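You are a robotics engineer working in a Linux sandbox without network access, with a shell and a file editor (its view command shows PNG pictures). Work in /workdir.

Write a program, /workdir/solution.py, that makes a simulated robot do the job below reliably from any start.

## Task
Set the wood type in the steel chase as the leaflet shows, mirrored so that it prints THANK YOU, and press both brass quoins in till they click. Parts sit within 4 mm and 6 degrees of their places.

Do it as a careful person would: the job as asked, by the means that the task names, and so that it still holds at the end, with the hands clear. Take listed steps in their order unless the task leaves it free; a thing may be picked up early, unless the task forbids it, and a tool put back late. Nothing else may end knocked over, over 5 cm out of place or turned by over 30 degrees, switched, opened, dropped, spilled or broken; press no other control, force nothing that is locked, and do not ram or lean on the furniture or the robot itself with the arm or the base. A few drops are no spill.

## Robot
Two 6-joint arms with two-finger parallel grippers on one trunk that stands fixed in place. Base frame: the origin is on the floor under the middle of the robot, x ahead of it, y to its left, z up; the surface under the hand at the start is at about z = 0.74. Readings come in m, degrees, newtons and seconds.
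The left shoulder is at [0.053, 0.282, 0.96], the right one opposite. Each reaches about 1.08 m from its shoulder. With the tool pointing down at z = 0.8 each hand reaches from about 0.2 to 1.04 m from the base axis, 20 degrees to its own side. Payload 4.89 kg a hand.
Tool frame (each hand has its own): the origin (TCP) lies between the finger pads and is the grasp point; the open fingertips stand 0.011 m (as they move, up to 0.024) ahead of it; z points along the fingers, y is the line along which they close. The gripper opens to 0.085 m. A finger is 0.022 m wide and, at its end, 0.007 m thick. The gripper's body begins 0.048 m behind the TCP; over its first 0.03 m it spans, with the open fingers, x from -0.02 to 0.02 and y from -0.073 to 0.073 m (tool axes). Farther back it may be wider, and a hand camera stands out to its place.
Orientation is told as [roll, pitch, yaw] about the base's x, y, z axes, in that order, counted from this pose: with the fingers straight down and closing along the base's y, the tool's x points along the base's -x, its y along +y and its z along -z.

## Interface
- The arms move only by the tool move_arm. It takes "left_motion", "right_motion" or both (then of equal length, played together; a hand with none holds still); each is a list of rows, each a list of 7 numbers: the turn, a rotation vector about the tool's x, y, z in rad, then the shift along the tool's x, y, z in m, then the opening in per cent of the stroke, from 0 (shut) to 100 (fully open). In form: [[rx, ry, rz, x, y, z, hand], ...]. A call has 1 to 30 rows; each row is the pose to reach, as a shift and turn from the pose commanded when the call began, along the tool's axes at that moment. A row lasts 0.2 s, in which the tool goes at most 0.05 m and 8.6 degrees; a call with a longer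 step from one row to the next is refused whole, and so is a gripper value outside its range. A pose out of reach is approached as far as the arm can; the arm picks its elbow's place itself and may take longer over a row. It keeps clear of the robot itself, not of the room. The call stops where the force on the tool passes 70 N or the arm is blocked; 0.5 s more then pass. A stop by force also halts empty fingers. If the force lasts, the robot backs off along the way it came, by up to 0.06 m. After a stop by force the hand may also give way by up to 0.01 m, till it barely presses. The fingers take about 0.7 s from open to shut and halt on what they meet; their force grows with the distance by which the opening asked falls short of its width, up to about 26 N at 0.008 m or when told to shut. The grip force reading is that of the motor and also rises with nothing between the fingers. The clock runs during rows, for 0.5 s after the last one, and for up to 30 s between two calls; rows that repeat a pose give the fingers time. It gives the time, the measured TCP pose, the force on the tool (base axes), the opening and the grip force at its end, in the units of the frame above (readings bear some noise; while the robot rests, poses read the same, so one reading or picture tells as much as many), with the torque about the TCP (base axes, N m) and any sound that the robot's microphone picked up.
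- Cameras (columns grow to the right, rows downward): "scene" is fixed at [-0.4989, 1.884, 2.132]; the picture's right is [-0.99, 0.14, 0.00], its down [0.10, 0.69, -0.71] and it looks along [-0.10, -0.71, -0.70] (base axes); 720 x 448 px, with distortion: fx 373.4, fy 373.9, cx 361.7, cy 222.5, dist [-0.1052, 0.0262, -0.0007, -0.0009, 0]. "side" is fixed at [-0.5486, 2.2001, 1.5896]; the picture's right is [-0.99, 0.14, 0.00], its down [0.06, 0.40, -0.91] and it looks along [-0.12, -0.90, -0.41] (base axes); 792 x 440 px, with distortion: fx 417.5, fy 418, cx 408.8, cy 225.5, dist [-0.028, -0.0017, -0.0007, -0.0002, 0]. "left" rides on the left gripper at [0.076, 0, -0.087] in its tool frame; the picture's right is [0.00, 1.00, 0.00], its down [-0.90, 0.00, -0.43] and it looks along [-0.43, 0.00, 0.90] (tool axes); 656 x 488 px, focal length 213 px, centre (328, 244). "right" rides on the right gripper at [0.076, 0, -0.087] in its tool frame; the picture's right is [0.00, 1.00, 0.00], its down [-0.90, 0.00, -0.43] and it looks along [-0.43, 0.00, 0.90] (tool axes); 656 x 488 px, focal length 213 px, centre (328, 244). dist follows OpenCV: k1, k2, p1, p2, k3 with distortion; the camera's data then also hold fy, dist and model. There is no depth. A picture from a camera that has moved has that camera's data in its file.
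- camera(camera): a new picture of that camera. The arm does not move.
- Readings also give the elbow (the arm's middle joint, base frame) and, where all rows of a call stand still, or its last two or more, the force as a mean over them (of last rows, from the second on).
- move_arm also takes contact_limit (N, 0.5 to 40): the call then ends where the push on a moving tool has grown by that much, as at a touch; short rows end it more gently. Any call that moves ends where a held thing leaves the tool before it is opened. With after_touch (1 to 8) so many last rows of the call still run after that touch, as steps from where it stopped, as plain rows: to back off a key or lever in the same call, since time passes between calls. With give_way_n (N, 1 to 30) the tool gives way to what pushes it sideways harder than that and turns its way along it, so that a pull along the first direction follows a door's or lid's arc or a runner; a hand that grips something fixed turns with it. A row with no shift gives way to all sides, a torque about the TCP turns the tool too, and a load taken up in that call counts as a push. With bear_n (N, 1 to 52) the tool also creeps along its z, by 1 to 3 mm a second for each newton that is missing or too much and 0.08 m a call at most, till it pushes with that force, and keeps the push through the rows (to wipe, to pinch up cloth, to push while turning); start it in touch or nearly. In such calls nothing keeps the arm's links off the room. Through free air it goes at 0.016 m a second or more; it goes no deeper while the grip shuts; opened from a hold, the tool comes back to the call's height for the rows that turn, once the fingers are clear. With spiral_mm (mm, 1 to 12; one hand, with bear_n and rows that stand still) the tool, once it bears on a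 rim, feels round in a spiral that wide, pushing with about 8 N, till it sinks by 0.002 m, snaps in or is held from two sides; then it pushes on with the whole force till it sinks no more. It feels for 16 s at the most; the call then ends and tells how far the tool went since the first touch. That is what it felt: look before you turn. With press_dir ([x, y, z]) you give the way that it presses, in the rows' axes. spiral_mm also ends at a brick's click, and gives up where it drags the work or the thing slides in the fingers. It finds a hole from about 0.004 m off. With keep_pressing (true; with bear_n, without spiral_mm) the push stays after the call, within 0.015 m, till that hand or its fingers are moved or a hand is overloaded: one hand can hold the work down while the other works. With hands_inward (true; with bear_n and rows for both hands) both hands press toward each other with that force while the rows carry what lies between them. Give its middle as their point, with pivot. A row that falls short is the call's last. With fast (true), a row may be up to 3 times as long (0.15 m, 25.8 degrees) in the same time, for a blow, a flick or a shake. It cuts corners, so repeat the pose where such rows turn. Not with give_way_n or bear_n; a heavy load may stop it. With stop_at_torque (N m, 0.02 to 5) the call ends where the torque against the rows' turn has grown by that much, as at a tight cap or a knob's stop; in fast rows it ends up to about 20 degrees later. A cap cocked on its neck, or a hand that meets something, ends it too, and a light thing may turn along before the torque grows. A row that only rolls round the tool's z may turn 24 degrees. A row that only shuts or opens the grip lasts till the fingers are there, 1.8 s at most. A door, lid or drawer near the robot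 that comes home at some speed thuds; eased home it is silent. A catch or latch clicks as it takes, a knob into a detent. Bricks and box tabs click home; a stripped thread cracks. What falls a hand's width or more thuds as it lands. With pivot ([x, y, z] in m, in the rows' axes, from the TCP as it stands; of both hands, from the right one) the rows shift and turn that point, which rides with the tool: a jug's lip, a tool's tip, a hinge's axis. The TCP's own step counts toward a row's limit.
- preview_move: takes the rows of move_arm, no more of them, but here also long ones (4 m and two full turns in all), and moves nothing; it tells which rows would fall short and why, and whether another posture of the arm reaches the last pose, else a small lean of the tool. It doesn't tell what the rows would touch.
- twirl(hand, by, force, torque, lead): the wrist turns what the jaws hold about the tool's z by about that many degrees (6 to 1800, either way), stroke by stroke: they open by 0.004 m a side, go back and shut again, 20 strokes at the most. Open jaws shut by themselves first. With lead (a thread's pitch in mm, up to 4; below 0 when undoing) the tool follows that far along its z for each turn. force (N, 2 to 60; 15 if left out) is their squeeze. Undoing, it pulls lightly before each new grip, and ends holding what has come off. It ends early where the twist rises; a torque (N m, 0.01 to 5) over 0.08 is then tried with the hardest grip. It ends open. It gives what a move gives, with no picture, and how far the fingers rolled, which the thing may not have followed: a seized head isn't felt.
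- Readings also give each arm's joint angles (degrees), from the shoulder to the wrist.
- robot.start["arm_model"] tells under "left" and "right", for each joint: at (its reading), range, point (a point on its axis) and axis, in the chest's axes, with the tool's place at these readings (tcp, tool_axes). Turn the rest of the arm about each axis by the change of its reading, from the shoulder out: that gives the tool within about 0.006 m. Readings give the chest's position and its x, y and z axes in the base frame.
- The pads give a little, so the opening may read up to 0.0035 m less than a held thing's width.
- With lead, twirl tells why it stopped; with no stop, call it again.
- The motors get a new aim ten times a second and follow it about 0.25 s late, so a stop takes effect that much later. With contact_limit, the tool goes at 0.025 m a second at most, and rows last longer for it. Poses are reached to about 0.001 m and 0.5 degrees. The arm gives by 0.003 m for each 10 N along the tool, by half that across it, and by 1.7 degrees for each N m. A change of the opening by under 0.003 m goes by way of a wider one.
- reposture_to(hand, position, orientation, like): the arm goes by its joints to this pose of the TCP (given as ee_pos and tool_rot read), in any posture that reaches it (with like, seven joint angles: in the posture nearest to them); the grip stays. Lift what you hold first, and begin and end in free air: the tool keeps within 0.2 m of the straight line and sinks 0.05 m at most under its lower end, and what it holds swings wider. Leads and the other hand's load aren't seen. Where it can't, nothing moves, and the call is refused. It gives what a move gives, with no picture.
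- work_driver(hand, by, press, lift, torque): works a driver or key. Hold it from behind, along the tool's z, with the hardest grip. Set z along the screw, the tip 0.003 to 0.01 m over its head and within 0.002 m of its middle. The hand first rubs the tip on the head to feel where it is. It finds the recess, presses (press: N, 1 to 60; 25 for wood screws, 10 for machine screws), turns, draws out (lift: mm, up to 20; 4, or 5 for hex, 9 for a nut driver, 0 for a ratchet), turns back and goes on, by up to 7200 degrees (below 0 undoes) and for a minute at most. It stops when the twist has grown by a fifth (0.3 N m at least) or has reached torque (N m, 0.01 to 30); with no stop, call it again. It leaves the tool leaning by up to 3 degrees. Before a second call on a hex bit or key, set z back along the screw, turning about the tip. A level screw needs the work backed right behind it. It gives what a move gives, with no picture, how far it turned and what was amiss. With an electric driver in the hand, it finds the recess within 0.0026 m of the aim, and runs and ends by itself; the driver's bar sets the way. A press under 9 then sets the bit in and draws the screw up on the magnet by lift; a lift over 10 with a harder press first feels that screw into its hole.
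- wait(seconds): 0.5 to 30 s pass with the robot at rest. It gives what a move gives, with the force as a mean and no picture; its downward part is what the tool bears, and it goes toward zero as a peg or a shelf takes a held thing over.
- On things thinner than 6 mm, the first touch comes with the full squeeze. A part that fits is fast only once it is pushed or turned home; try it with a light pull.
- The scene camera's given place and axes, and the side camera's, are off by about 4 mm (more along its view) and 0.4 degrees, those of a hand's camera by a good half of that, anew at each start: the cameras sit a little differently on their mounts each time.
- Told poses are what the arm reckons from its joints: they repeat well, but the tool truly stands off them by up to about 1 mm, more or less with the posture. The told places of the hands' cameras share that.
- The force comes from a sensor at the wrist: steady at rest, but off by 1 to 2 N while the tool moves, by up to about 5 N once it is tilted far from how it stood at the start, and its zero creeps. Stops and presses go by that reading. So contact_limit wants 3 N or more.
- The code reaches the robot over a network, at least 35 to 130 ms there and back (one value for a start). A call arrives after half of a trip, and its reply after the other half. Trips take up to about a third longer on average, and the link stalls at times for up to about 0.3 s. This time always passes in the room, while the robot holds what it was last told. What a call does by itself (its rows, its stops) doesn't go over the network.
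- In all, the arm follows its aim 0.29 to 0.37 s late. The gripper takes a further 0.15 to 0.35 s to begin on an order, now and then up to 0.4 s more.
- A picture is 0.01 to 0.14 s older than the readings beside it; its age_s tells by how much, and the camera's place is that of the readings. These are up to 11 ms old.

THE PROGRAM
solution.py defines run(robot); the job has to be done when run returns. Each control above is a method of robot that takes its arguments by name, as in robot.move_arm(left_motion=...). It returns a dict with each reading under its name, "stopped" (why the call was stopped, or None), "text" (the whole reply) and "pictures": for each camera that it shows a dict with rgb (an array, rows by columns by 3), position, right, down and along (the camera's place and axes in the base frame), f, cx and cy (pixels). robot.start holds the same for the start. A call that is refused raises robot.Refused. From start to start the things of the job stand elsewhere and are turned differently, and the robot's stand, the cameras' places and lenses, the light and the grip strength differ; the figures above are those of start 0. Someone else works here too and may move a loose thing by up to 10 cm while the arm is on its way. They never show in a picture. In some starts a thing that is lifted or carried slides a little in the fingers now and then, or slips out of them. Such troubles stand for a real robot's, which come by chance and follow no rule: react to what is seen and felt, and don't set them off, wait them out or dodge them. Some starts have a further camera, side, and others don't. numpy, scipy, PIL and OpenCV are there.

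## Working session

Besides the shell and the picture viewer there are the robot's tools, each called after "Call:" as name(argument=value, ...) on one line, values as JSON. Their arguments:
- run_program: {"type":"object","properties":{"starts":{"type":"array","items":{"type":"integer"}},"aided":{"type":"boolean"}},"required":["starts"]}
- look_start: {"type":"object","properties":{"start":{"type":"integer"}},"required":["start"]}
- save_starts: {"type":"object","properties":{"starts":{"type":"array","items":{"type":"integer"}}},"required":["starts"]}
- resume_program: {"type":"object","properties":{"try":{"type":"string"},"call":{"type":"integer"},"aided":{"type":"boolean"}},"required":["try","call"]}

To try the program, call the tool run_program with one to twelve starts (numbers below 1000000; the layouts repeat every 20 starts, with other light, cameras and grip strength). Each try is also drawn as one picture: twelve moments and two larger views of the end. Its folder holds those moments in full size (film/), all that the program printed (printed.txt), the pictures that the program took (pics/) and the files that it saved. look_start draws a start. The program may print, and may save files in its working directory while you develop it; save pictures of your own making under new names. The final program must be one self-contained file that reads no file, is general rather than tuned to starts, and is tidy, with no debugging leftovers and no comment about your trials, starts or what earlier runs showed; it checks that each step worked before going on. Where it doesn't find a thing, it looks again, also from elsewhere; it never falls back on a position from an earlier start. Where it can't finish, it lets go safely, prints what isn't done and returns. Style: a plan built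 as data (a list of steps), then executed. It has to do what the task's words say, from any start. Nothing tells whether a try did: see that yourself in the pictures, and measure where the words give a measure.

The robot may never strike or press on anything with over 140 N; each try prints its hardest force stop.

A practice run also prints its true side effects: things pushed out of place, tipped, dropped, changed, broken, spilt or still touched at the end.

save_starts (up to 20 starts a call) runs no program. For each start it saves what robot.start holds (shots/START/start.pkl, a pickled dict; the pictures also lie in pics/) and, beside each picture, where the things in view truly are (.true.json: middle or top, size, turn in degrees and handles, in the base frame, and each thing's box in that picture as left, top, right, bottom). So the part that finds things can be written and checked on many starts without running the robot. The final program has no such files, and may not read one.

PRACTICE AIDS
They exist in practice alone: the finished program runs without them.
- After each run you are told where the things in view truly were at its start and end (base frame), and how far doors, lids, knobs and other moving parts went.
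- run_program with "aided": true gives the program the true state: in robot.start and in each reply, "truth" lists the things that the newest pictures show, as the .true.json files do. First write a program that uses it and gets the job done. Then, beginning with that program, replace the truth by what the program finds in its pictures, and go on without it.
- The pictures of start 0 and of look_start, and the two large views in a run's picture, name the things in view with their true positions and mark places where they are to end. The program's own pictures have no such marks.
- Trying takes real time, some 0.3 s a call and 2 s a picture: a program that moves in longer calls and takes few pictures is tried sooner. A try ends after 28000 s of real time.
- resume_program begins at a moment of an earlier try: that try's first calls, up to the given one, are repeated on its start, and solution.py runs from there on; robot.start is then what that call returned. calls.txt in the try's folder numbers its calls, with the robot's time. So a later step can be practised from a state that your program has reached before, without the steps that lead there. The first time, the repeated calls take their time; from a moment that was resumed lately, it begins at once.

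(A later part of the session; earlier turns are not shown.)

Call:
run_program(starts=[11,12,14,15,16,19], aided=true)

```text
start 11: the program ran to its end; ended at 1030 s after 881 calls; force stops 0; side effects: none; picture: runs/025_start11/film.png
truly, at the start (base frame, m): spacing bar middle [0.697, 0.055, 0.758], turned -87.0 degrees; letter t block middle [0.342, -0.039, 0.752], turned -89.0 degrees; letter h block middle [0.498, -0.223, 0.761], turned 177.0 degrees; letter a block middle [0.605, -0.086, 0.761], turned 10.0 degrees; letter n block middle [0.559, 0.177, 0.761], turned -51.0 degrees; letter k block middle [0.337, 0.204, 0.752], turned -179.0 degrees; flower type block middle [0.713, -0.054, 0.761], turned -111.0 degrees; letter y block middle [0.699, 0.361, 0.757], turned 5.0 degrees; letter o block middle [0.611, 0.34, 0.761], turned 106.0 degrees; letter u block middle [0.333, -0.126, 0.752], turned -73.0 degrees; flower type block middle [0.539, -0.224, 0.761], turned -27.0 degrees; brass quoin middle [0.434, 0.158, 0.75], turned -87.0 degrees; brass quoin middle [0.528, -0.135, 0.759], turned -11.0 degrees; letter l block middle [0.579, 0.275, 0.761], turned -85.0 degrees; greeting work board middle [0.599, 0.05, 0.755], turned -90.0 degrees; steel chase middle [0.539, 0.05, 0.756], turned -90.0 degrees
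truly, at the end (base frame, m): spacing bar middle [0.539, 0.05, 0.763], turned -90.0 degrees; letter t block middle [0.566, -0.008, 0.766], turned -90.0 degrees; letter h block middle [0.566, 0.016, 0.766], turned -90.0 degrees; letter a block middle [0.566, 0.042, 0.766], turned -90.0 degrees; letter n block middle [0.566, 0.067, 0.766], turned -90.0 degrees; letter k block middle [0.566, 0.091, 0.766], turned -90.0 degrees; flower type block middle [0.512, 0.092, 0.766], turned -90.0 degrees; letter y block middle [0.512, 0.015, 0.766], turned -90.0 degrees; letter o block middle [0.513, 0.043, 0.766], turned 90.0 degrees; letter u block middle [0.513, 0.069, 0.766], turned -90.0 degrees; flower type block middle [0.513, -0.008, 0.766], turned -90.0 degrees; brass quoin middle [0.513, 0.111, 0.765], turned 91.0 degrees; brass quoin middle [0.566, 0.111, 0.765], turned 90.0 degrees; letter l block middle [0.579, 0.275, 0.761], turned -85.0 degrees; letter e block middle [0.659, -0.175, 0.761], turned 86.0 degrees
Setback at 'lay the spacing bar': chaos
Setback at 'set the T': chaos
Setback at 'set the U': chaos
Setback at 'set the U': chaos
Setback at 'set the flower': chaos
THANK YOU is set and both quoins have clicked.

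start 12: the program ran to its end; ended at 1795 s after 1459 calls; force stops 0; side effects: none; picture: runs/025_start12/film.png
truly, at the start (base frame, m): spacing bar middle [0.697, 0.005, 0.758], turned -87.0 degrees; letter t block middle [0.63, 0.089, 0.761], turned 163.0 degrees; letter h block middle [0.453, -0.153, 0.761], turned 101.0 degrees; letter a block middle [0.391, 0.185, 0.752], turned -140.0 degrees; letter n block middle [0.71, 0.24, 0.761], turned -16.0 degrees; letter k block middle [0.669, 0.157, 0.761], turned 19.0 degrees; flower type block middle [0.367, 0.031, 0.752], turned -46.0 degrees; letter y block middle [0.521, 0.318, 0.752], turned 73.0 degrees; letter o block middle [0.531, 0.117, 0.761], turned 10.0 degrees; letter u block middle [0.548, -0.206, 0.761], turned -82.0 degrees; flower type block middle [0.521, -0.28, 0.761], turned 90.0 degrees; brass quoin middle [0.454, 0.317, 0.75], turned -75.0 degrees; brass quoin middle [0.703, -0.119, 0.759], turned -146.0 degrees; letter l block middle [0.579, 0.225, 0.761], turned -85.0 degrees; letter e block middle [0.659, -0.225, 0.761], turned 86.0 degrees; greeting leaflet middle [0.875, 0.019, 0.873], turned -92.0 degrees
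truly, at the end (base frame, m): spacing bar middle [0.539, 0.0, 0.763], turned 90.0 degrees; letter t block middle [0.566, -0.058, 0.766], turned -90.0 degrees; letter h block middle [0.566, -0.035, 0.766], turned -90.0 degrees; letter a block middle [0.566, -0.008, 0.766], turned -90.0 degrees; letter n block middle [0.566, 0.017, 0.766], turned -90.0 degrees; letter k block middle [0.566, 0.04, 0.766], turned -90.0 degrees; flower type block middle [0.513, -0.059, 0.766], turned -90.0 degrees; letter y block middle [0.513, -0.035, 0.766], turned -90.0 degrees; letter o block middle [0.513, -0.008, 0.766], turned 90.0 degrees; letter u block middle [0.513, 0.019, 0.766], turned -90.0 degrees; flower type block middle [0.513, 0.041, 0.766], turned -90.0 degrees; brass quoin middle [0.566, 0.061, 0.765], turned -90.0 degrees; brass quoin middle [0.513, 0.061, 0.765], turned 90.0 degrees; letter l block middle [0.593, 0.229, 0.761], turned -67.0 degrees; letter e block middle [0.659, -0.225, 0.761], turned 86.0 degrees
Setback at 'set the T': chaos
Setback at 'set the T': chaos
Setback at 'set the U': chaos
Setback at 'set the U': chaos
Setback at 'set the flower': chaos
Setback at 'set the flower': chaos
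Setback at 'put in the far quoin': chaos
Setback at 'put in the far quoin': chaos
Setback at 'put in the near quoin': chaos
Setback at 'put in the near quoin': chaos
THANK YOU is set and both quoins have clicked.

start 14: the program ran to its end; ended at 1206 s after 1013 calls; force stops 0; side effects: none; picture: runs/025_start14/film.png
truly, at the start (base frame, m): spacing bar middle [0.644, 0.188, 0.758], turned -174.0 degrees; letter t block middle [0.612, -0.392, 0.761], turned 73.0 degrees; letter h block middle [0.412, -0.085, 0.752], turned -113.0 degrees; letter a block middle [0.719, 0.122, 0.761], turned -11.0 degrees; letter n block middle [0.527, 0.094, 0.761], turned 109.0 degrees; letter k block middle [0.455, 0.113, 0.761], turned 144.0 degrees; flower type block middle [0.34, -0.073, 0.752], turned -119.0 degrees; letter y block middle [0.508, 0.195, 0.761], turned -15.0 degrees; letter o block middle [0.424, 0.053, 0.752], turned -51.0 degrees; letter u block middle [0.463, -0.223, 0.761], turned 75.0 degrees; flower type block middle [0.688, -0.204, 0.761], turned -148.0 degrees; brass quoin middle [0.374, 0.059, 0.75], turned 22.0 degrees; brass quoin middle [0.451, -0.175, 0.759], turned -19.0 degrees; letter e block middle [0.659, -0.325, 0.761], turned 86.0 degrees; steel chase middle [0.539, -0.1, 0.756], turned -90.0 degrees; greeting work board middle [0.599, -0.1, 0.755], turned -90.0 degrees
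truly, at the end (base frame, m): spacing bar middle [0.539, -0.1, 0.763], turned 90.0 degrees; letter t block middle [0.566, -0.158, 0.766], turned -90.0 degrees; letter h block middle [0.566, -0.134, 0.766], turned -90.0 degrees; letter a block middle [0.566, -0.109, 0.766], turned -90.0 degrees; letter n block middle [0.566, -0.083, 0.766], turned 90.0 degrees; letter k block middle [0.566, -0.059, 0.766], turned -90.0 degrees; flower type block middle [0.513, -0.159, 0.766], turned 90.0 degrees; letter y block middle [0.513, -0.135, 0.766], turned -89.0 degrees; letter o block middle [0.513, -0.107, 0.766], turned -90.0 degrees; letter u block middle [0.513, -0.081, 0.766], turned -90.0 degrees; flower type block middle [0.513, -0.059, 0.766], turned -90.0 degrees; brass quoin middle [0.513, -0.039, 0.765], turned 90.0 degrees; brass quoin middle [0.566, -0.039, 0.765], turned 90.0 degrees; letter l block middle [0.579, 0.125, 0.761], turned -85.0 degrees; letter e block middle [0.659, -0.325, 0.761], turned 86.0 degrees
Setback at 'lay the spacing bar': chaos
Setback at 'set the H': chaos
Setback at 'set the H': chaos
Setback at 'set the N': chaos
Setback at 'set the flower': chaos
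Setback at 'set the Y': chaos
Setback at 'set the O': chaos
Setback at 'put in the far quoin': chaos
Setback at 'put in the far quoin': chaos
THANK YOU is set and both quoins have clicked.

start 15: the program ran to its end; ended at 1396 s after 1185 calls; force stops 0; side effects: none; picture: runs/025_start15/film.png
truly, at the start (base frame, m): spacing bar middle [0.697, 0.005, 0.758], turned -87.0 degrees; letter t block middle [0.713, -0.1, 0.761], turned -109.0 degrees; letter h block middle [0.34, -0.126, 0.752], turned 159.0 degrees; letter a block middle [0.36, 0.063, 0.752], turned 97.0 degrees; letter n block middle [0.386, -0.035, 0.752], turned -42.0 degrees; letter k block middle [0.649, 0.251, 0.761], turned 144.0 degrees; flower type block middle [0.461, -0.314, 0.756], turned 21.0 degrees; letter y block middle [0.584, 0.18, 0.761], turned -31.0 degrees; letter o block middle [0.517, 0.182, 0.761], turned -76.0 degrees; letter u block middle [0.492, -0.204, 0.761], turned 101.0 degrees; flower type block middle [0.642, -0.073, 0.761], turned -21.0 degrees; brass quoin middle [0.588, 0.279, 0.759], turned 66.0 degrees; brass quoin middle [0.641, -0.283, 0.759], turned 87.0 degrees; letter e block middle [0.659, -0.225, 0.761], turned 86.0 degrees; letter l block middle [0.579, 0.225, 0.761], turned -85.0 degrees; steel chase middle [0.539, 0.0, 0.756], turned -90.0 degrees
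truly, at the end (base frame, m): spacing bar middle [0.539, 0.0, 0.763], turned 90.0 degrees; letter t block middle [0.566, -0.058, 0.766], turned -90.0 degrees; letter h block middle [0.566, -0.034, 0.766], turned -90.0 degrees; letter a block middle [0.566, -0.008, 0.766], turned -90.0 degrees; letter n block middle [0.566, 0.017, 0.766], turned 90.0 degrees; letter k block middle [0.566, 0.041, 0.766], turned -90.0 degrees; flower type block middle [0.513, -0.058, 0.766], turned -90.0 degrees; letter y block middle [0.513, -0.034, 0.766], turned -90.0 degrees; letter o block middle [0.513, -0.006, 0.766], turned 90.0 degrees; letter u block middle [0.513, 0.02, 0.766], turned -90.0 degrees; flower type block middle [0.513, 0.043, 0.766], turned 90.0 degrees; brass quoin middle [0.513, 0.061, 0.765], turned 90.0 degrees; brass quoin middle [0.565, 0.061, 0.765], turned -89.0 degrees; letter l block middle [0.579, 0.225, 0.761], turned -85.0 degrees; letter e block middle [0.659, -0.225, 0.761], turned 86.0 degrees
Setback at 'set the T': chaos
Setback at 'set the T': chaos
Setback at 'set the N': chaos
Setback at 'set the N': the N is not where it was
Setback at 'set the K': chaos
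Setback at 'set the K': chaos
Setback at 'set the Y': chaos
Setback at 'set the flower': chaos
Setback at 'set the flower': chaos
THANK YOU is set and both quoins have clicked.

start 16: the program ran to its end; ended at 1217 s after 982 calls; force stops 0; side effects: none; picture: runs/025_start16/film.png
truly, at the start (base frame, m): spacing bar middle [0.697, 0.005, 0.758], turned -87.0 degrees; letter t block middle [0.649, -0.029, 0.761], turned 180.0 degrees; letter h block middle [0.594, -0.268, 0.761], turned -12.0 degrees; letter a block middle [0.616, -0.17, 0.761], turned 36.0 degrees; letter n block middle [0.61, 0.167, 0.761], turned -111.0 degrees; letter k block middle [0.682, 0.291, 0.761], turned -126.0 degrees; flower type block middle [0.568, -0.35, 0.752], turned -11.0 degrees; letter y block middle [0.439, 0.178, 0.757], turned -26.0 degrees; letter o block middle [0.662, -0.114, 0.761], turned -177.0 degrees; letter u block middle [0.388, -0.091, 0.752], turned 140.0 degrees; flower type block middle [0.713, -0.104, 0.761], turned -20.0 degrees; brass quoin middle [0.461, 0.264, 0.759], turned -126.0 degrees; brass quoin middle [0.377, -0.01, 0.75], turned -18.0 degrees; letter l block middle [0.579, 0.225, 0.761], turned -85.0 degrees; greeting work board middle [0.599, 0.0, 0.755], turned -90.0 degrees; letter e block middle [0.659, -0.225, 0.761], turned 86.0 degrees
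truly, at the end (base frame, m): spacing bar middle [0.539, 0.0, 0.763], turned 90.0 degrees; letter t block middle [0.565, -0.058, 0.766], turned -90.0 degrees; letter h block middle [0.566, -0.034, 0.766], turned -90.0 degrees; letter a block middle [0.566, -0.008, 0.766], turned -90.0 degrees; letter n block middle [0.566, 0.017, 0.766], turned -90.0 degrees; letter k block middle [0.566, 0.041, 0.766], turned -90.0 degrees; flower type block middle [0.513, -0.059, 0.766], turned 90.0 degrees; letter y block middle [0.513, -0.035, 0.766], turned -90.0 degrees; letter o block middle [0.513, -0.008, 0.766], turned 90.0 degrees; letter u block middle [0.513, 0.019, 0.766], turned -90.0 degrees; flower type block middle [0.513, 0.041, 0.766], turned -91.0 degrees; brass quoin middle [0.513, 0.061, 0.765], turned 89.0 degrees; brass quoin middle [0.566, 0.061, 0.765], turned -90.0 degrees; letter l block middle [0.579, 0.225, 0.761], turned -85.0 degrees; letter e block middle [0.659, -0.225, 0.761], turned 86.0 degrees
Setback at 'set the K': chaos
Setback at 'set the K': chaos
Setback at 'set the flower': chaos
Setback at 'set the flower': chaos
Setback at 'put in the far quoin': chaos
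Setback at 'put in the far quoin': chaos
Setback at 'put in the near quoin': chaos
THANK YOU is set and both quoins have clicked.

start 19: the program ran to its end; ended at 1245 s after 1089 calls; force stops 0; side effects: none; picture: runs/025_start19/film.png
truly, at the start (base frame, m): spacing bar middle [0.687, 0.04, 0.758], turned 100.0 degrees; letter t block middle [0.45, 0.099, 0.761], turned 5.0 degrees; letter h block middle [0.51, -0.192, 0.761], turned 79.0 degrees; letter a block middle [0.605, -0.144, 0.761], turned 79.0 degrees; letter n block middle [0.664, -0.103, 0.761], turned 54.0 degrees; letter k block middle [0.663, 0.2, 0.761], turned -108.0 degrees; flower type block middle [0.572, -0.282, 0.761], turned -10.0 degrees; letter y block middle [0.434, 0.222, 0.756], turned -111.0 degrees; letter o block middle [0.585, 0.284, 0.761], turned -129.0 degrees; letter u block middle [0.476, 0.155, 0.761], turned 123.0 degrees; flower type block middle [0.4, -0.185, 0.752], turned -41.0 degrees; brass quoin middle [0.724, 0.196, 0.759], turned 154.0 degrees; brass quoin middle [0.537, 0.264, 0.759], turned -85.0 degrees; letter l block middle [0.579, 0.225, 0.761], turned -85.0 degrees; letter e block middle [0.659, -0.225, 0.761], turned 86.0 degrees; steel chase middle [0.539, 0.0, 0.756], turned -90.0 degrees
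truly, at the end (base frame, m): spacing bar middle [0.539, 0.0, 0.763], turned 90.0 degrees; letter t block middle [0.566, -0.058, 0.766], turned -90.0 degrees; letter h block middle [0.566, -0.034, 0.766], turned -90.0 degrees; letter a block middle [0.566, -0.009, 0.766], turned -90.0 degrees; letter n block middle [0.566, 0.016, 0.766], turned 90.0 degrees; letter k block middle [0.566, 0.04, 0.766], turned -90.0 degrees; flower type block middle [0.513, 0.041, 0.766], turned -90.0 degrees; letter y block middle [0.513, -0.035, 0.766], turned -90.0 degrees; letter o block middle [0.513, -0.008, 0.766], turned 90.0 degrees; letter u block middle [0.513, 0.018, 0.766], turned -90.0 degrees; flower type block middle [0.513, -0.059, 0.766], turned 90.0 degrees; brass quoin middle [0.513, 0.06, 0.765], turned -91.0 degrees; brass quoin middle [0.566, 0.061, 0.765], turned 89.0 degrees; letter l block middle [0.579, 0.225, 0.761], turned -85.0 degrees; letter e block middle [0.659, -0.225, 0.761], turned 86.0 degrees
Setback at 'lay the spacing bar': chaos
Setback at 'lay the spacing bar': chaos
Setback at 'set the A': chaos
Setback at 'set the N': chaos
Setback at 'set the N': chaos
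Setback at 'set the Y': chaos
Setback at 'set the U': chaos
Setback at 'set the U': chaos
Setback at 'set the U': the fingers find no room at the U
Setback at 'set the flower': chaos
Setback at 'set the flower': chaos
Setback at 'put in the near quoin': chaos
THANK YOU is set and both quoins have clicked.
```

```bash
cd /workdir && ls && wc -l src/*.py && cat build.sh && cat dev/rep.sh
```

```text
build.sh
dev
pics
runs
shots
solution.py
src
src_v11
src_v19
start0
  145 src/10_geometry.py
   33 src/11_debug.py
  183 src/20_shapes.py
  224 src/30_arm.py
  303 src/40_view.py
  198 src/50_find.py
  101 src/60_grips.py
  267 src/70_bench.py
  342 src/80_job.py
   49 src/89_debug.py
   48 src/90_plan.py
 1893 total
cd /workdir; cat src/[0-9]*.py > solution.py; python3 -c "import solution" && python3 -m pyflakes solution.py 2>/dev/null; true
#!/bin/sh
# summary of runs: rep.sh 013
for d in /workdir/runs/$1_*; do echo "== $d  $(tail -1 $d/calls.txt)"; grep -E "Setback|EVENT|preview|doubtful|Not done|is set|Error|Warn|spiral|Traceback" $d/dbg.txt | cut -c1-${2:-230}; done
```

```bash
cd /workdir && cat src/10_geometry.py src/11_debug.py src/20_shapes.py src/30_arm.py
```

```text
"""Sets THANK YOU in wood type, mirrored, in the steel chase and locks it with both quoins.

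All seeing is done with the hand cameras. They are calibrated on the chase, and every
part is then found by fitting its 3-D model to the pictures. PLAN, at the end of the
file, lists the leaflet's steps; run() works through it.

Poses are 4 x 4 matrices in the base frame; lengths are in metres unless marked MM.
"""
import itertools
import re
from collections import Counter, namedtuple
from contextlib import suppress
from functools import cached_property, lru_cache

import cv2
import numpy as np
from scipy.ndimage import gaussian_filter
from scipy.optimize import least_squares
from scipy.spatial.transform import Rotation

MM = 1e-3
DEG = np.pi / 180
X, Y, Z = np.eye(3)


class Setback(Exception):
    """Something did not go as planned; the step is worth another try."""


class OutOfReach(Setback):
    """The arm cannot take a pose; another pose may serve."""


# ---------------------------------------------------------------- geometry

def norm(v, order=2):
    return float(np.linalg.norm(v, order))


def unit(v):
    return v / np.maximum(np.linalg.norm(v, axis=-1, keepdims=True), 1e-12)


def turn(vector):
    """Rotation matrix of a rotation vector."""
    return cv2.Rodrigues(np.asarray(vector, float))[0]


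def turn_vector(matrix):
    return Rotation.from_matrix(matrix[:3, :3]).as_rotvec()


def turn_onto(a, b):
    """Rotation vector of the shortest turn that takes direction a onto direction b."""
    axis = np.cross(a, b)
    return unit(axis) * np.arctan2(norm(axis), a @ b)


def pose(place=(0, 0, 0), axes=np.eye(3)):
    matrix = np.eye(4)
    matrix[:3, :3], matrix[:3, 3] = axes, place
    return matrix


def inverse(matrix):
    return pose(-matrix[:3, :3].T @ matrix[:3, 3], matrix[:3, :3].T)


def apply(matrix, points):
    return np.asarray(points) @ matrix[:3, :3].T + matrix[:3, 3]


def shifted(matrix, shift):
    return pose(matrix[:3, 3] + shift, matrix[:3, :3])


def heading(matrix):
    return np.arctan2(matrix[1, 0], matrix[0, 0])


def angle_between(a, b):
    return norm(turn_vector(a[:3, :3] @ b[:3, :3].T))


CORNERS = np.array(list(itertools.product((-1, 1), repeat=3)), float)
FACES = [X, -X, Y, -Y, Z, -Z]
CUBE_TURNS = list(Rotation.create_group("O").as_matrix().round())
HALF_TURNS = [np.eye(3), np.diag([-1.0, -1.0, 1.0])]


def box(xs, ys, zs):
    """A box as (pose, half size) from its limits in mm."""
    low, high = np.sort(np.array([xs, ys, zs], float) * MM).T
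    return pose((low + high) / 2), (high - low) / 2


def placed(matrix, boxes):
    return [(matrix @ frame, half) for frame, half in boxes]


class Solids:
    """A set of boxes, for tests of clearance and of sight."""

    def __init__(self, boxes):
        self.centres = np.array([frame[:3, 3] for frame, _ in boxes]).reshape(-1, 3)
        self.axes = np.array([frame[:3, :3] for frame, _ in boxes]).reshape(-1, 3, 3)
        self.halves = np.array([half for _, half in boxes]).reshape(-1, 1, 3)

    def local(self, points):
        return (points[None] - self.centres[:, None]) @ self.axes

    def distance(self, points):
        """Signed distance of each point from the nearest box."""
        beyond = np.abs(self.local(points)) - self.halves
        outside = np.linalg.norm(np.maximum(beyond, 0), axis=2)
        return (outside + np.minimum(beyond.max(2), 0)).min(0, initial=1.0)

    def hide(self, points, eye):
        """Whether a box stands between the eye and each point."""
        start = self.local(points + 2 * MM * unit(eye - points))
        ray = self.local(eye[None]) - start
        ray[np.abs(ray) < 1e-9] = 1e-9
        a, b = (-self.halves - start) / ray, (self.halves - start) / ray
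        enter, leave = np.minimum(a, b).max(2), np.maximum(a, b).min(2)
        return ((enter < leave) & (leave > 0) & (enter < 1)).any(0)


def boxes_near(boxes, point, radius):
    return [(frame, half) for frame, half in boxes
            if norm(np.maximum(np.abs((point - frame[:3, 3]) @ frame[:3, :3]) - half, 0)) < radius]


def level_grid(centre, size, cell, z):
    """Points of a level raster round a centre: rows along x, columns along y."""
    xs, ys = (c + np.arange(-s / 2, s / 2 + cell / 2, cell) for c, s in zip(centre, size))
    return np.stack(np.broadcast_arrays(xs[:, None], ys[None], z), axis=-1)


def sample(image, pixels):
    pixels = pixels.astype(np.float32)
    return cv2.remap(image, pixels[..., 0], pixels[..., 1], cv2.INTER_LINEAR, borderMode=cv2.BORDER_REPLICATE)


def disc(diameter):
    return cv2.getStructuringElement(cv2.MORPH_ELLIPSE, (int(diameter) | 1,) * 2)


import builtins
np.set_printoptions(suppress=True, precision=3, linewidth=200)
NOW = [0, 0]
LAST = {}


def print(*a, **k):
    with open('dbg.txt', 'a') as f:
        builtins.print(*(('[%d %.0f]' % tuple(NOW),) if a and k.get('end') is None else ()), *a, **k, file=f)
    if a and not str(a[0]).startswith('DBG'):
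        builtins.print(*[str(x)[:150] for x in a], **k)


def describe(t):
    axis = np.abs(t.frame[2, :3]).argmax()
    return (f'{t.shape.name:6.6s} {(t.place * 1000).round(1)} yaw {np.degrees(np.arctan2(t.frame[1, 1 if axis == 0 else 0], t.frame[0, 1 if axis == 0 else 0])):6.1f} '
            f'up {t.frame[2, :3].round(2)} s {t.score:.2f} {t.sure}')


class Counted:
    def __init__(self, robot):
        self.robot, self.start, self.Refused = robot, robot.start, robot.Refused

    def __getattr__(self, name):
        def call(**k):
            NOW[0] += 1
            reply = getattr(self.robot, name)(**k)
            NOW[1] = reply.get('t', NOW[1])
            LAST['reply'] = reply
            return reply
        return call


# ---------------------------------------------------------------- the things of the job

BODY_EDGE, FACE_EDGE, GLYPH_EDGE = range(3)
Edges = namedtuple("Edges", "points tangents normals spans kinds")


def edge_points(a, b, spacing, normals, spans, kind):
    """Points along an edge, with the normals of its two faces and the way across each."""
    count = max(1, round(norm(b - a) / spacing) - 1)
    return [(a + (b - a) * k / (count + 1), unit(b - a), normals, spans, kind) for k in range(1, count + 1)]


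def rim_points(loop, z, depth, spacing, kind=BODY_EDGE):
    """The upper edge of a wall round a loop (mm) that has the material on its left."""
    corners = np.c_[loop, np.full(len(loop), z)] * MM
    rows = []
    for a, b in zip(corners, np.roll(corners, -1, axis=0)):
        out = np.cross(unit(b - a), Z)
        rows += edge_points(a, b, spacing, (Z, out), (-8 * MM * out, -depth * MM * Z), kind)
    return rows


def rectangle(half_x, half_y):
    return np.array([(half_x, -half_y), (half_x, half_y), (-half_x, half_y), (-half_x, -half_y)])


def stack_points(rings, spacing, top_kind):
    """The edges of a convex solid made of level rectangles (z, half x, half y in mm), foot first."""
    levels = [np.c_[rectangle(hx, hy), np.full(4, z)] * MM for z, hx, hy in rings]
    faces = [levels[-1], levels[0][::-1]]
    faces += [np.array([low[i - 1], low[i], high[i], high[i - 1]])
              for low, high in zip(levels, levels[1:]) for i in range(4)]
    sides = {}
    for face in faces:
        normal = unit(np.cross(face[1] - face[0], face[2] - face[1]))
        for i in range(4):
            a, b = face[i - 1], face[i]
            across = (face[i - 2] + face[i - 3] - a - b) / 2
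            sides.setdefault(tuple(sorted((tuple(a), tuple(b)))), []).append((normal, across))
    rows = []
    for (a, b), ((n0, s0), (n1, s1)) in sides.items():
        if n0 @ n1 < 0.99 and norm(np.subtract(a, b)) > 3 * MM:
            kind = top_kind if n0[2] > 0.99 else BODY_EDGE
            rows += edge_points(np.array(a), np.array(b), spacing, (n0, n1), (s0, s1), kind)
    return rows


class Shape:
    """A thing's model: x runs along the line of type, y to the letters' heads, z up."""

    def __init__(self, name, rows, boxes, size=None, glyph=(), either_way=False):
        self.name, self.boxes, self.glyph, self.either_way = name, boxes, glyph, either_way
        self.edges = Edges(*(np.array(column) for column in zip(*rows)))
        self.half = None if size is None else np.array(size) * MM / 2

    @cached_property
    def ink(self):
        """The glyph as a raster of 0.25 mm cells round the block's middle: rows along y, columns along x."""
        raster = np.zeros((201, 201), np.uint8)
        cv2.fillPoly(raster, [np.round(4 * loop + 100).astype(np.int32) for loop in self.glyph], 1)
        return cv2.GaussianBlur(raster.astype(np.float32), (0, 0), 2)

    def inked(self, points):
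        return sample(self.ink, points[..., :2] / MM * 4 + 100)

    @cached_property
    def face(self):
        """A 1 mm grid of points on the shank's top."""
        return level_grid((0, 0), 2 * self.half[:2] - 1.5 * MM, MM, self.half[2])


def plain_shape(name, size, spacing=3 * MM, rings=None):
    hx, hy, hz = np.array(size) / 2
    rows = stack_points(rings or [(-hz, hx, hy), (hz, hx, hy)], spacing, BODY_EDGE)
    return Shape(name, rows, [box((-hx, hx), (-hy, hy), (-hz, hz))], size, either_way=True)


TYPE_BODY, TYPE_SHANK, RELIEF = 30.0, 20.0, 3.0


def type_shape(name, width, outlines, either_way=False):
    """A block of type; outlines give its raised glyph, as seen from above, in 0.1 mm."""
    hx, hy, hz = width / 2, TYPE_BODY / 2, TYPE_SHANK / 2
    glyph = [np.array(loop.split(), float).reshape(-1, 2) / 10 for loop in outlines.split(";")]
    rows = stack_points([(-hz, hx, hy), (hz, hx, hy)], 3 * MM, FACE_EDGE)
    for loop in glyph:
        rows += rim_points(loop, hz + RELIEF, RELIEF, 3 * MM, GLYPH_EDGE)
    boxes = [box((-hx, hx), (-hy, hy), (-hz, hz + RELIEF))]
    return Shape(name, rows, boxes, (width, TYPE_BODY, TYPE_SHANK), glyph, either_way)


TYPE = {shape.name: shape for shape in (
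    type_shape("T", 22.1, "-93 128 -93 87 -24 87 -24 -128 24 -128 24 87 93 87 93 128"),
    type_shape("H", 25.3, "-107 128 -107 -128 -55 -128 -55 -21 55 -21 55 -128 107 -128 107 128 55 128 55 27"
                          " -55 27 -55 128"),
    type_shape("A", 26.1, "26 128 -26 128 -113 -128 -64 -128 -42 -68 42 -68 64 -128 113 -128; 0 70 27 -22 -27 -22"),
    type_shape("N", 24.0, "-101 128 -101 -128 -46 -128 56 46 56 -128 101 -128 101 128 46 128 -56 -46 -56 128", True),
    type_shape("K", 22.7, "97 128 55 128 55 18 -42 128 -88 128 -5 15 -96 -128 -47 -128 27 -13 55 -35 55 -128"
                          " 97 -128"),
    type_shape("Y", 26.7, "114 128 63 128 0 28 -63 128 -114 128 -25 -22 -25 -128 25 -128 25 -22"),
    type_shape("O", 27.6, "122 0 114 54 91 96 52 123 0 131 -52 123 -91 96 -114 54 -122 0 -114 -54 -91 -96 -52 -123"
                          " 0 -131 52 -123 91 -96 114 -54; 71 0 62 -50 35 -81 0 -89 -35 -81 -62 -50 -71 0 -62 50"
                          " -35 81 0 89 35 81 62 50", True),
    type_shape("U", 24.8, "-108 128 -108 -45 -95 -88 -60 -121 0 -132 60 -121 95 -88 108 -45 108 128 56 128 56 -45"
                          " 38 -78 0 -88 -38 -78 -56 -45 -56 128"),
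    type_shape("flower", 20.7, "92 0 80 22 50 35 57 78 46 101 24 98 0 70 -24 98 -46 101 -57 78 -50 35 -80 22 -92 0"
                               " -80 -22 -50 -35 -57 -78 -46 -101 -24 -98 0 -70 24 -98 46 -101 57 -78 50 -35 80 -22", True),
    type_shape("E", 21.4, "88 128 -84 128 -84 85 41 85 41 22 -72 22 -72 -21 41 -21 41 -85 -88 -85 -88 -128 88 -128"),
    type_shape("L", 19.4, "80 128 34 128 34 -83 -80 -83 -80 -128 80 -128"))}
BLANK = plain_shape("unread block", (24, 24, 24))
BAR = plain_shape("bar", (154, 22, 18), 5 * MM)
QUOIN = plain_shape("quoin", (16, 30, 21), rings=[(-10.5, 5.2, 14), (-4.2, 7.9, 14.9), (10.3, 7.9, 14.9)])

CHASE_HEIGHT, POCKET_DEPTH, BOARD_HEIGHT = 15 * MM, 10 * MM, 9 * MM
POCKET_X, POCKET_Y, NOTCH_X, NOTCH_Y = 69.4, 42.1, 77.5, 11.5
CHASE_MARK = 48.6 * MM * Y
TABLE_Z = 0.74
BOARD_Z = TABLE_Z + BOARD_HEIGHT
CHASE_Z = BOARD_Z + CHASE_HEIGHT
FLOOR_Z = CHASE_Z - POCKET_DEPTH


def chase_shape():
    """The chase, with its origin in the middle of its top. Its bevelled edges show a little lower."""
    quarter = np.array([(POCKET_X, POCKET_Y), (POCKET_X, NOTCH_Y), (NOTCH_X, NOTCH_Y)])
    half = np.vstack([quarter, quarter[::-1] * (1, -1)])
    rows = rim_points(rectangle(86.6, 57.5), -1, 14, 6 * MM) + rim_points(np.vstack([half, -half]), -1.2, 9, 5 * MM)
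    boxes = [box((-87, 87), (-58, 58), (-15, -10))]
    for s in (-1, 1):
        boxes += [box((-87, 87), (s * POCKET_Y, s * 58), (-10, 0)), box((s * NOTCH_X, s * 87), (-58, 58), (-10, 0))]
        boxes += [box((s * POCKET_X, s * 87), (t * NOTCH_Y, t * 58), (-10, 0)) for t in (-1, 1)]
    return Shape("chase", rows, boxes)


def board_shape():
    """The work board, with its origin in the middle of its top and its rail toward y."""
    rows = rim_points(rectangle(300, 150), 0, 9, 12 * MM)
    rows = [row for row in rows if row[0][1] < 138 * MM]
    return Shape("board", rows, [box((-300, 300), (-150, 150), (-9, 0)), box((-300, 300), (142, 150), (0, 22))])


CHASE, BOARD = chase_shape(), board_shape()
LEAFLET = placed(pose((0, 180 * MM, -BOARD_HEIGHT), turn(54 * DEG * X)), [box((-260, 260), (0, 340), (-60, 0))])[0]
TABLE = box((-900, 900), (-500, 500), (-60, -9))
SIDE_WALL = box((640, 900), (-900, 900), (0, 1500))


class Thing:
    """A shape at a pose. An unread block has a size of its own."""

    def __init__(self, shape, frame, stretch=(1, 1, 1), score=0.0, sure=False):
        self.shape, self.frame, self.stretch = shape, frame, np.array(stretch, float)
        self.score, self.sure = score, sure

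    @property
    def place(self):
        return self.frame[:3, 3]

    @property
    def half(self):
        return self.shape.half * self.stretch

    @property
    def boxes(self):
        return [(self.frame @ frame, half * self.stretch) for frame, half in self.shape.boxes]

    @property
    def corners(self):
        frame, half = self.boxes[0]
        return apply(frame, CORNERS * half)

    def at(self, frame):
        return Thing(self.shape, frame, self.stretch, self.score, self.sure)

    def turned(self, axes):
        """The thing turned about its middle, in its own axes."""
        return self.at(self.frame @ pose(axes=axes))


def boxes_of(things):
    return [part for thing in things for part in thing.boxes]


# ---------------------------------------------------------------- arms

TOOL_DOWN = np.diag([-1.0, 1.0, -1.0])
CAMERA_IN_TOOL = pose([0.076, 0, -0.087], np.column_stack(
    [Y, unit(np.array([-0.902, 0, -0.431])), unit(np.array([-0.431, 0, 0.902]))]))
FULL_OPENING = 85 * MM
FINGER_HALF_WIDTH = 11 * MM
ROW_SHIFT, ROW_TURN = 40 * MM, 7.5 * DEG
AIM_SHIFT, AIM_TURN = MM, 0.5 * DEG


def tool_axes(yaw=0.0, pitch=0.0):
    """Fingers down, pitched about their closing line, then turned about the vertical."""
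    return turn(yaw * Z) @ turn(pitch * Y) @ TOOL_DOWN


def aimed_at(point, distance, yaw=0.0, pitch=0.0, row=145):
    """The tool pose at which the camera shows the point in this row of its middle column."""
    axes = tool_axes(yaw, pitch)
    ray = axes @ CAMERA_IN_TOOL[:3, :3] @ unit(np.array([0, (row - 244) / 213, 1]))
    return pose(point - distance * ray - axes @ CAMERA_IN_TOOL[:3, 3], axes)


def fingertip(opening):
    """How far the fingertips stand ahead of the TCP; they swing on a 57.5 mm link."""
    return np.sqrt(57.5 ** 2 - (opening / MM / 2 - 5.7) ** 2) * MM - 33 * MM


def finger_boxes(opening, inner=None):
    """Both fingers in the tool frame; with inner, the room that they sweep in shutting to it."""
    inner = opening if inner is None else inner
    near, far, tip = inner / 2 / MM, opening / 2 / MM, fingertip(inner) / MM
    return [part for s in (-1, 1) for part in (
        box((-11, 11), (s * near, s * (far + 7.5)), (tip - 20, tip)),
        box((-9, 9), (s * near, s * (far + 13)), (tip - 20, tip - 6)),
        box((-14, 14), (s * near, s * (far + 16)), (tip - 40, tip - 19)),
        box((-20, 20), (s * max(near - 8, 0), s * (far + 31)), (-62, tip - 39)))]


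PALM = box((-20, 20), (-73, 73), (-78, -48))
HAND_BACK = [box((-38, 38), (-38, 38), (-200, -78)), box((56, 100), (-20, 20), (-112, -70)),
             box((-62, -38), (-25, 25), (-120, -72))]


def skin(boxes, spacing):
    """Points all over the surfaces of boxes."""
    clouds = []
    for frame, half in boxes:
        ticks = [np.linspace(-1, 1, int(2 * h / spacing) + 2) for h in half]
        grid = np.stack(np.meshgrid(*ticks), axis=-1).reshape(-1, 3)
        clouds.append(apply(frame, grid[np.abs(grid).max(1) == 1] * half))
    return np.vstack(clouds)


@lru_cache(maxsize=None)
def hand_skin(opening_mm, inner_mm):
    """Points on the hand, in the tool frame, while it shuts from one opening to the other."""
    fingers = finger_boxes(opening_mm * MM, inner_mm * MM)
    return np.vstack([skin(fingers[::4] + fingers[1::4], 4.5 * MM), skin(fingers[2::4], 8 * MM),
                      skin(fingers[3::4] + [PALM], 15 * MM), skin(HAND_BACK, 25 * MM)])


def backed_off(tool, distance):
    return tool @ pose(-distance * Z)


class Arm:
    """One arm: its readings, its kinematic model, its moves and its camera.

    Calibration adds lift, the correction of the told height; camera_shift, which makes the camera's
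    told place agree with the tool's; mount, the camera's offset from there; and grey, its colour cast.
    """

    def __init__(self, robot, side):
        self.robot, self.side = robot, side
        self.sign = 1 if side == "left" else -1
        model = robot.start["arm_model"][side]
        chest = pose(robot.start["chest position"], np.array(robot.start["chest axes"]).T)
        self.real = [i for i, axis in enumerate(model["axis"]) if norm(axis) > 0.5]
        self.rest = np.radians(model["at"])[self.real]
        self.limits = np.radians(model["range"])[self.real]
        self.joint_points = apply(chest, np.array(model["point"])[self.real])
        self.joint_axes = unit(np.array(model["axis"])[self.real] @ chest[:3, :3].T)
        self.rest_tool = chest @ pose(model["tcp"], np.array(model["tool_axes"]).T)
        self.lift, self.camera_shift, self.mount, self.grey = 0.0, np.zeros(3), np.eye(4), np.zeros(2)
        self.asked_opening = FULL_OPENING
        self.sounds = Counter()
        self.read(robot.start)

    def read(self, reply):
        angles = Rotation.from_euler("xyz", reply[self.side + "_tool_rot"], degrees=True)
        self.tool = pose(reply[self.side + "_ee_pos"] + self.lift * Z, angles.as_matrix() @ TOOL_DOWN)
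        self.joints = np.radians(reply[self.side + "_joint angles"])[self.real]
        self.force = np.array(reply[self.side + "_contact_force"])
        self.opening = reply[self.side + "_gripper_width"]
        self.stopped = reply["stopped"]
        self.text = " | ".join(l for l in reply["text"].split("\n") if not l.startswith(("left", "right", "chest")))
        self.listen(reply)
        if 'heard' in self.text or (self.stopped and 'as was asked' not in self.stopped):
            print('DBG EVENT', self.side, self.tool[:3, 3], self.opening, self.text)

    def listen(self, reply):
        self.sounds.update(re.findall("snap|pop", " ".join(re.findall("heard:.*", reply["text"]))))

    # -- kinematics

    def forward(self, joints):
        """Tool pose, joint points and joint axes at these joint angles."""
        chain, points, axes = np.eye(4), [], []
        for point, axis, angle in zip(self.joint_points, self.joint_axes, joints - self.rest):
            points.append(apply(chain, point))
            axes.append(chain[:3, :3] @ axis)
            rotation = turn(axis * angle)
            chain = chain @ pose(point - rotation @ point, rotation)
        return chain @ self.rest_tool, np.array(points), np.array(axes)

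    @staticmethod
    def lean_and_yaw(tool):
        lean = turn_onto(-Z, tool[:3, 2])
        return lean, heading(turn(-lean) @ tool[:3, :3] @ TOOL_DOWN)

    def solve(self, target):
        """Joint angles for a tool pose in the arm's usual posture, or None."""
        joints = self.rest.copy()
        yaw = self.lean_and_yaw(target)[1] - self.lean_and_yaw(self.rest_tool)[1]
        joints[-1] += yaw * self.joint_axes[-1][2]
        for _ in range(30):
            tool, points, axes = self.forward(joints)
            error = np.r_[target[:3, 3] - tool[:3, 3], turn_vector(target @ inverse(tool))]
            if norm(error) < 1e-3:
                joints[-1] = (joints[-1] + np.pi) % (2 * np.pi) - np.pi
                inside = (joints > self.limits[:, 0] + 7 * DEG) & (joints < self.limits[:, 1] - 7 * DEG)
                bent = joints[2] > 20 * DEG and np.sin(joints[4]) > 0.35
                return joints if inside.all() and bent else None
            jacobian = np.hstack([np.cross(axes, tool[:3, 3] - points), axes]).T
            step = np.linalg.solve(jacobian.T @ jacobian + 1e-4 * np.eye(6), jacobian.T @ error)
            joints += step * min(1, 0.5 / norm(step))
        return None

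    def unwound_yaw(self, tool, joints):
        """The tool's yaw, counted on past half a turn as the wrist is wound."""
        yaw = self.lean_and_yaw(tool)[1]
        rough = joints[0] * self.joint_axes[0][2] + joints[-1] * self.joint_axes[-1][2]
        return yaw + 2 * np.pi * np.round((rough - yaw) / (2 * np.pi))

    # -- moves

    def motion(self, poses):
        """Tool poses as the rows of a call."""
        rows, last = [], np.zeros(3)
        for step in (inverse(self.tool) @ tool for tool in poses):
            short = turn_vector(step)
            last = min((short, short - 2 * np.pi * unit(short)), key=lambda vector: norm(vector - last))
            rows.append([*last, *step[:3, 3], 100 * self.asked_opening / FULL_OPENING])
        return {self.side + "_motion": np.array(rows).tolist()}

    def can_follow(self, way):
        sparse = way[::-(len(way) // 29 + 1)][::-1]
        text = self.robot.preview_move(**self.motion(sparse))["text"]
        if 'fall short' in text:
            print('DBG preview', way[-1].round(3).tolist(), text)
        return "fall short" not in text

    def play(self, poses, opening=None, **options):
        """Moves through tool poses, one to a row. False if it was stopped."""
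        if opening is not None:
            self.asked_opening = min(opening, FULL_OPENING)
        self.read(self.robot.move_arm(**self.motion(poses), **options))
        if self.stopped and "left the tool" in self.stopped:
            raise Setback("the part slipped out of the fingers")
        return not self.stopped

    def line(self, target, step=ROW_SHIFT, opening=None, **options):
        """A straight move with a small turn at most, in the motors' whole steps. False if it was stopped."""
        shift = np.round((target[:3, 3] - self.tool[:3, 3]) / AIM_SHIFT) * AIM_SHIFT
        rotation = np.round(turn_vector(target @ inverse(self.tool)) / AIM_TURN) * AIM_TURN
        count = int(min(28, max(norm(shift) / step, norm(rotation) / ROW_TURN)) + 1)
        poses = [pose(self.tool[:3, 3] + k * shift, turn(k * rotation) @ self.tool[:3, :3])
                 for k in np.arange(1, count + 1) / count]
        return self.play(poses, opening, **options)

    def settle(self, target):
        """Goes to a nearby pose as exactly as the arm can."""
        for _ in range(3):
            error = target[:3, 3] - self.tool[:3, 3], turn_vector(target @ inverse(self.tool))
            if np.abs(error[0]).max() < 0.6 * AIM_SHIFT and np.abs(error[1]).max() < 0.7 * AIM_TURN:
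                break
            self.line(target)

    def way_to(self, target, joints, height):
        """The poses of three legs: up to a height, across within the wrist's stops, and down to the target."""
        ends = [np.r_[tool[:3, 3], self.lean_and_yaw(tool)[0], self.unwound_yaw(tool, angles)]
                for tool, angles in ((self.tool, self.joints), (target, joints))]
        stations = np.array(ends)[[0, 0, 1, 1]]
        stations[1:3, 2] = np.maximum(stations[1:3, 2], height)
        legs = []
        for start, end in zip(stations, stations[1:]):
            change = end - start
            count = np.ceil(max(norm(change[:3]) / ROW_SHIFT, (norm(change[3:6]) + abs(change[6])) / ROW_TURN))
            steps = [start + change * k / count for k in np.arange(count) + 1]
            legs.append([pose(step[:3], turn(step[3:6]) @ tool_axes(step[6])) for step in steps])
        return legs

    def follow(self, way, opening=None):
        """Plays a way of any length. False if it was stopped."""
        return all(self.play(way[k:k + 20], opening) for k in range(0, len(way), 20))

    def press(self, touch, force):
        """Goes along the fingers till they touch, which is expected at this pose, and bears on with a force."""
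        self.settle(backed_off(touch, 8 * MM))
        self.line(backed_off(touch, -8 * MM), step=2 * MM, contact_limit=5)
        print('DBG touch', self.tool[:3, 3] - touch[:3, 3], self.force)
        self.play([self.tool] * 8, bear_n=force)
        print('DBG press', force, self.tool[:3, 3] - touch[:3, 3], self.force)

    def set_opening(self, opening):
        self.play([self.tool] * 3, opening)

    def look(self):
        reply = self.robot.camera(camera=self.side)
        self.listen(reply)
        return View(reply["pictures"][self.side], self)
```

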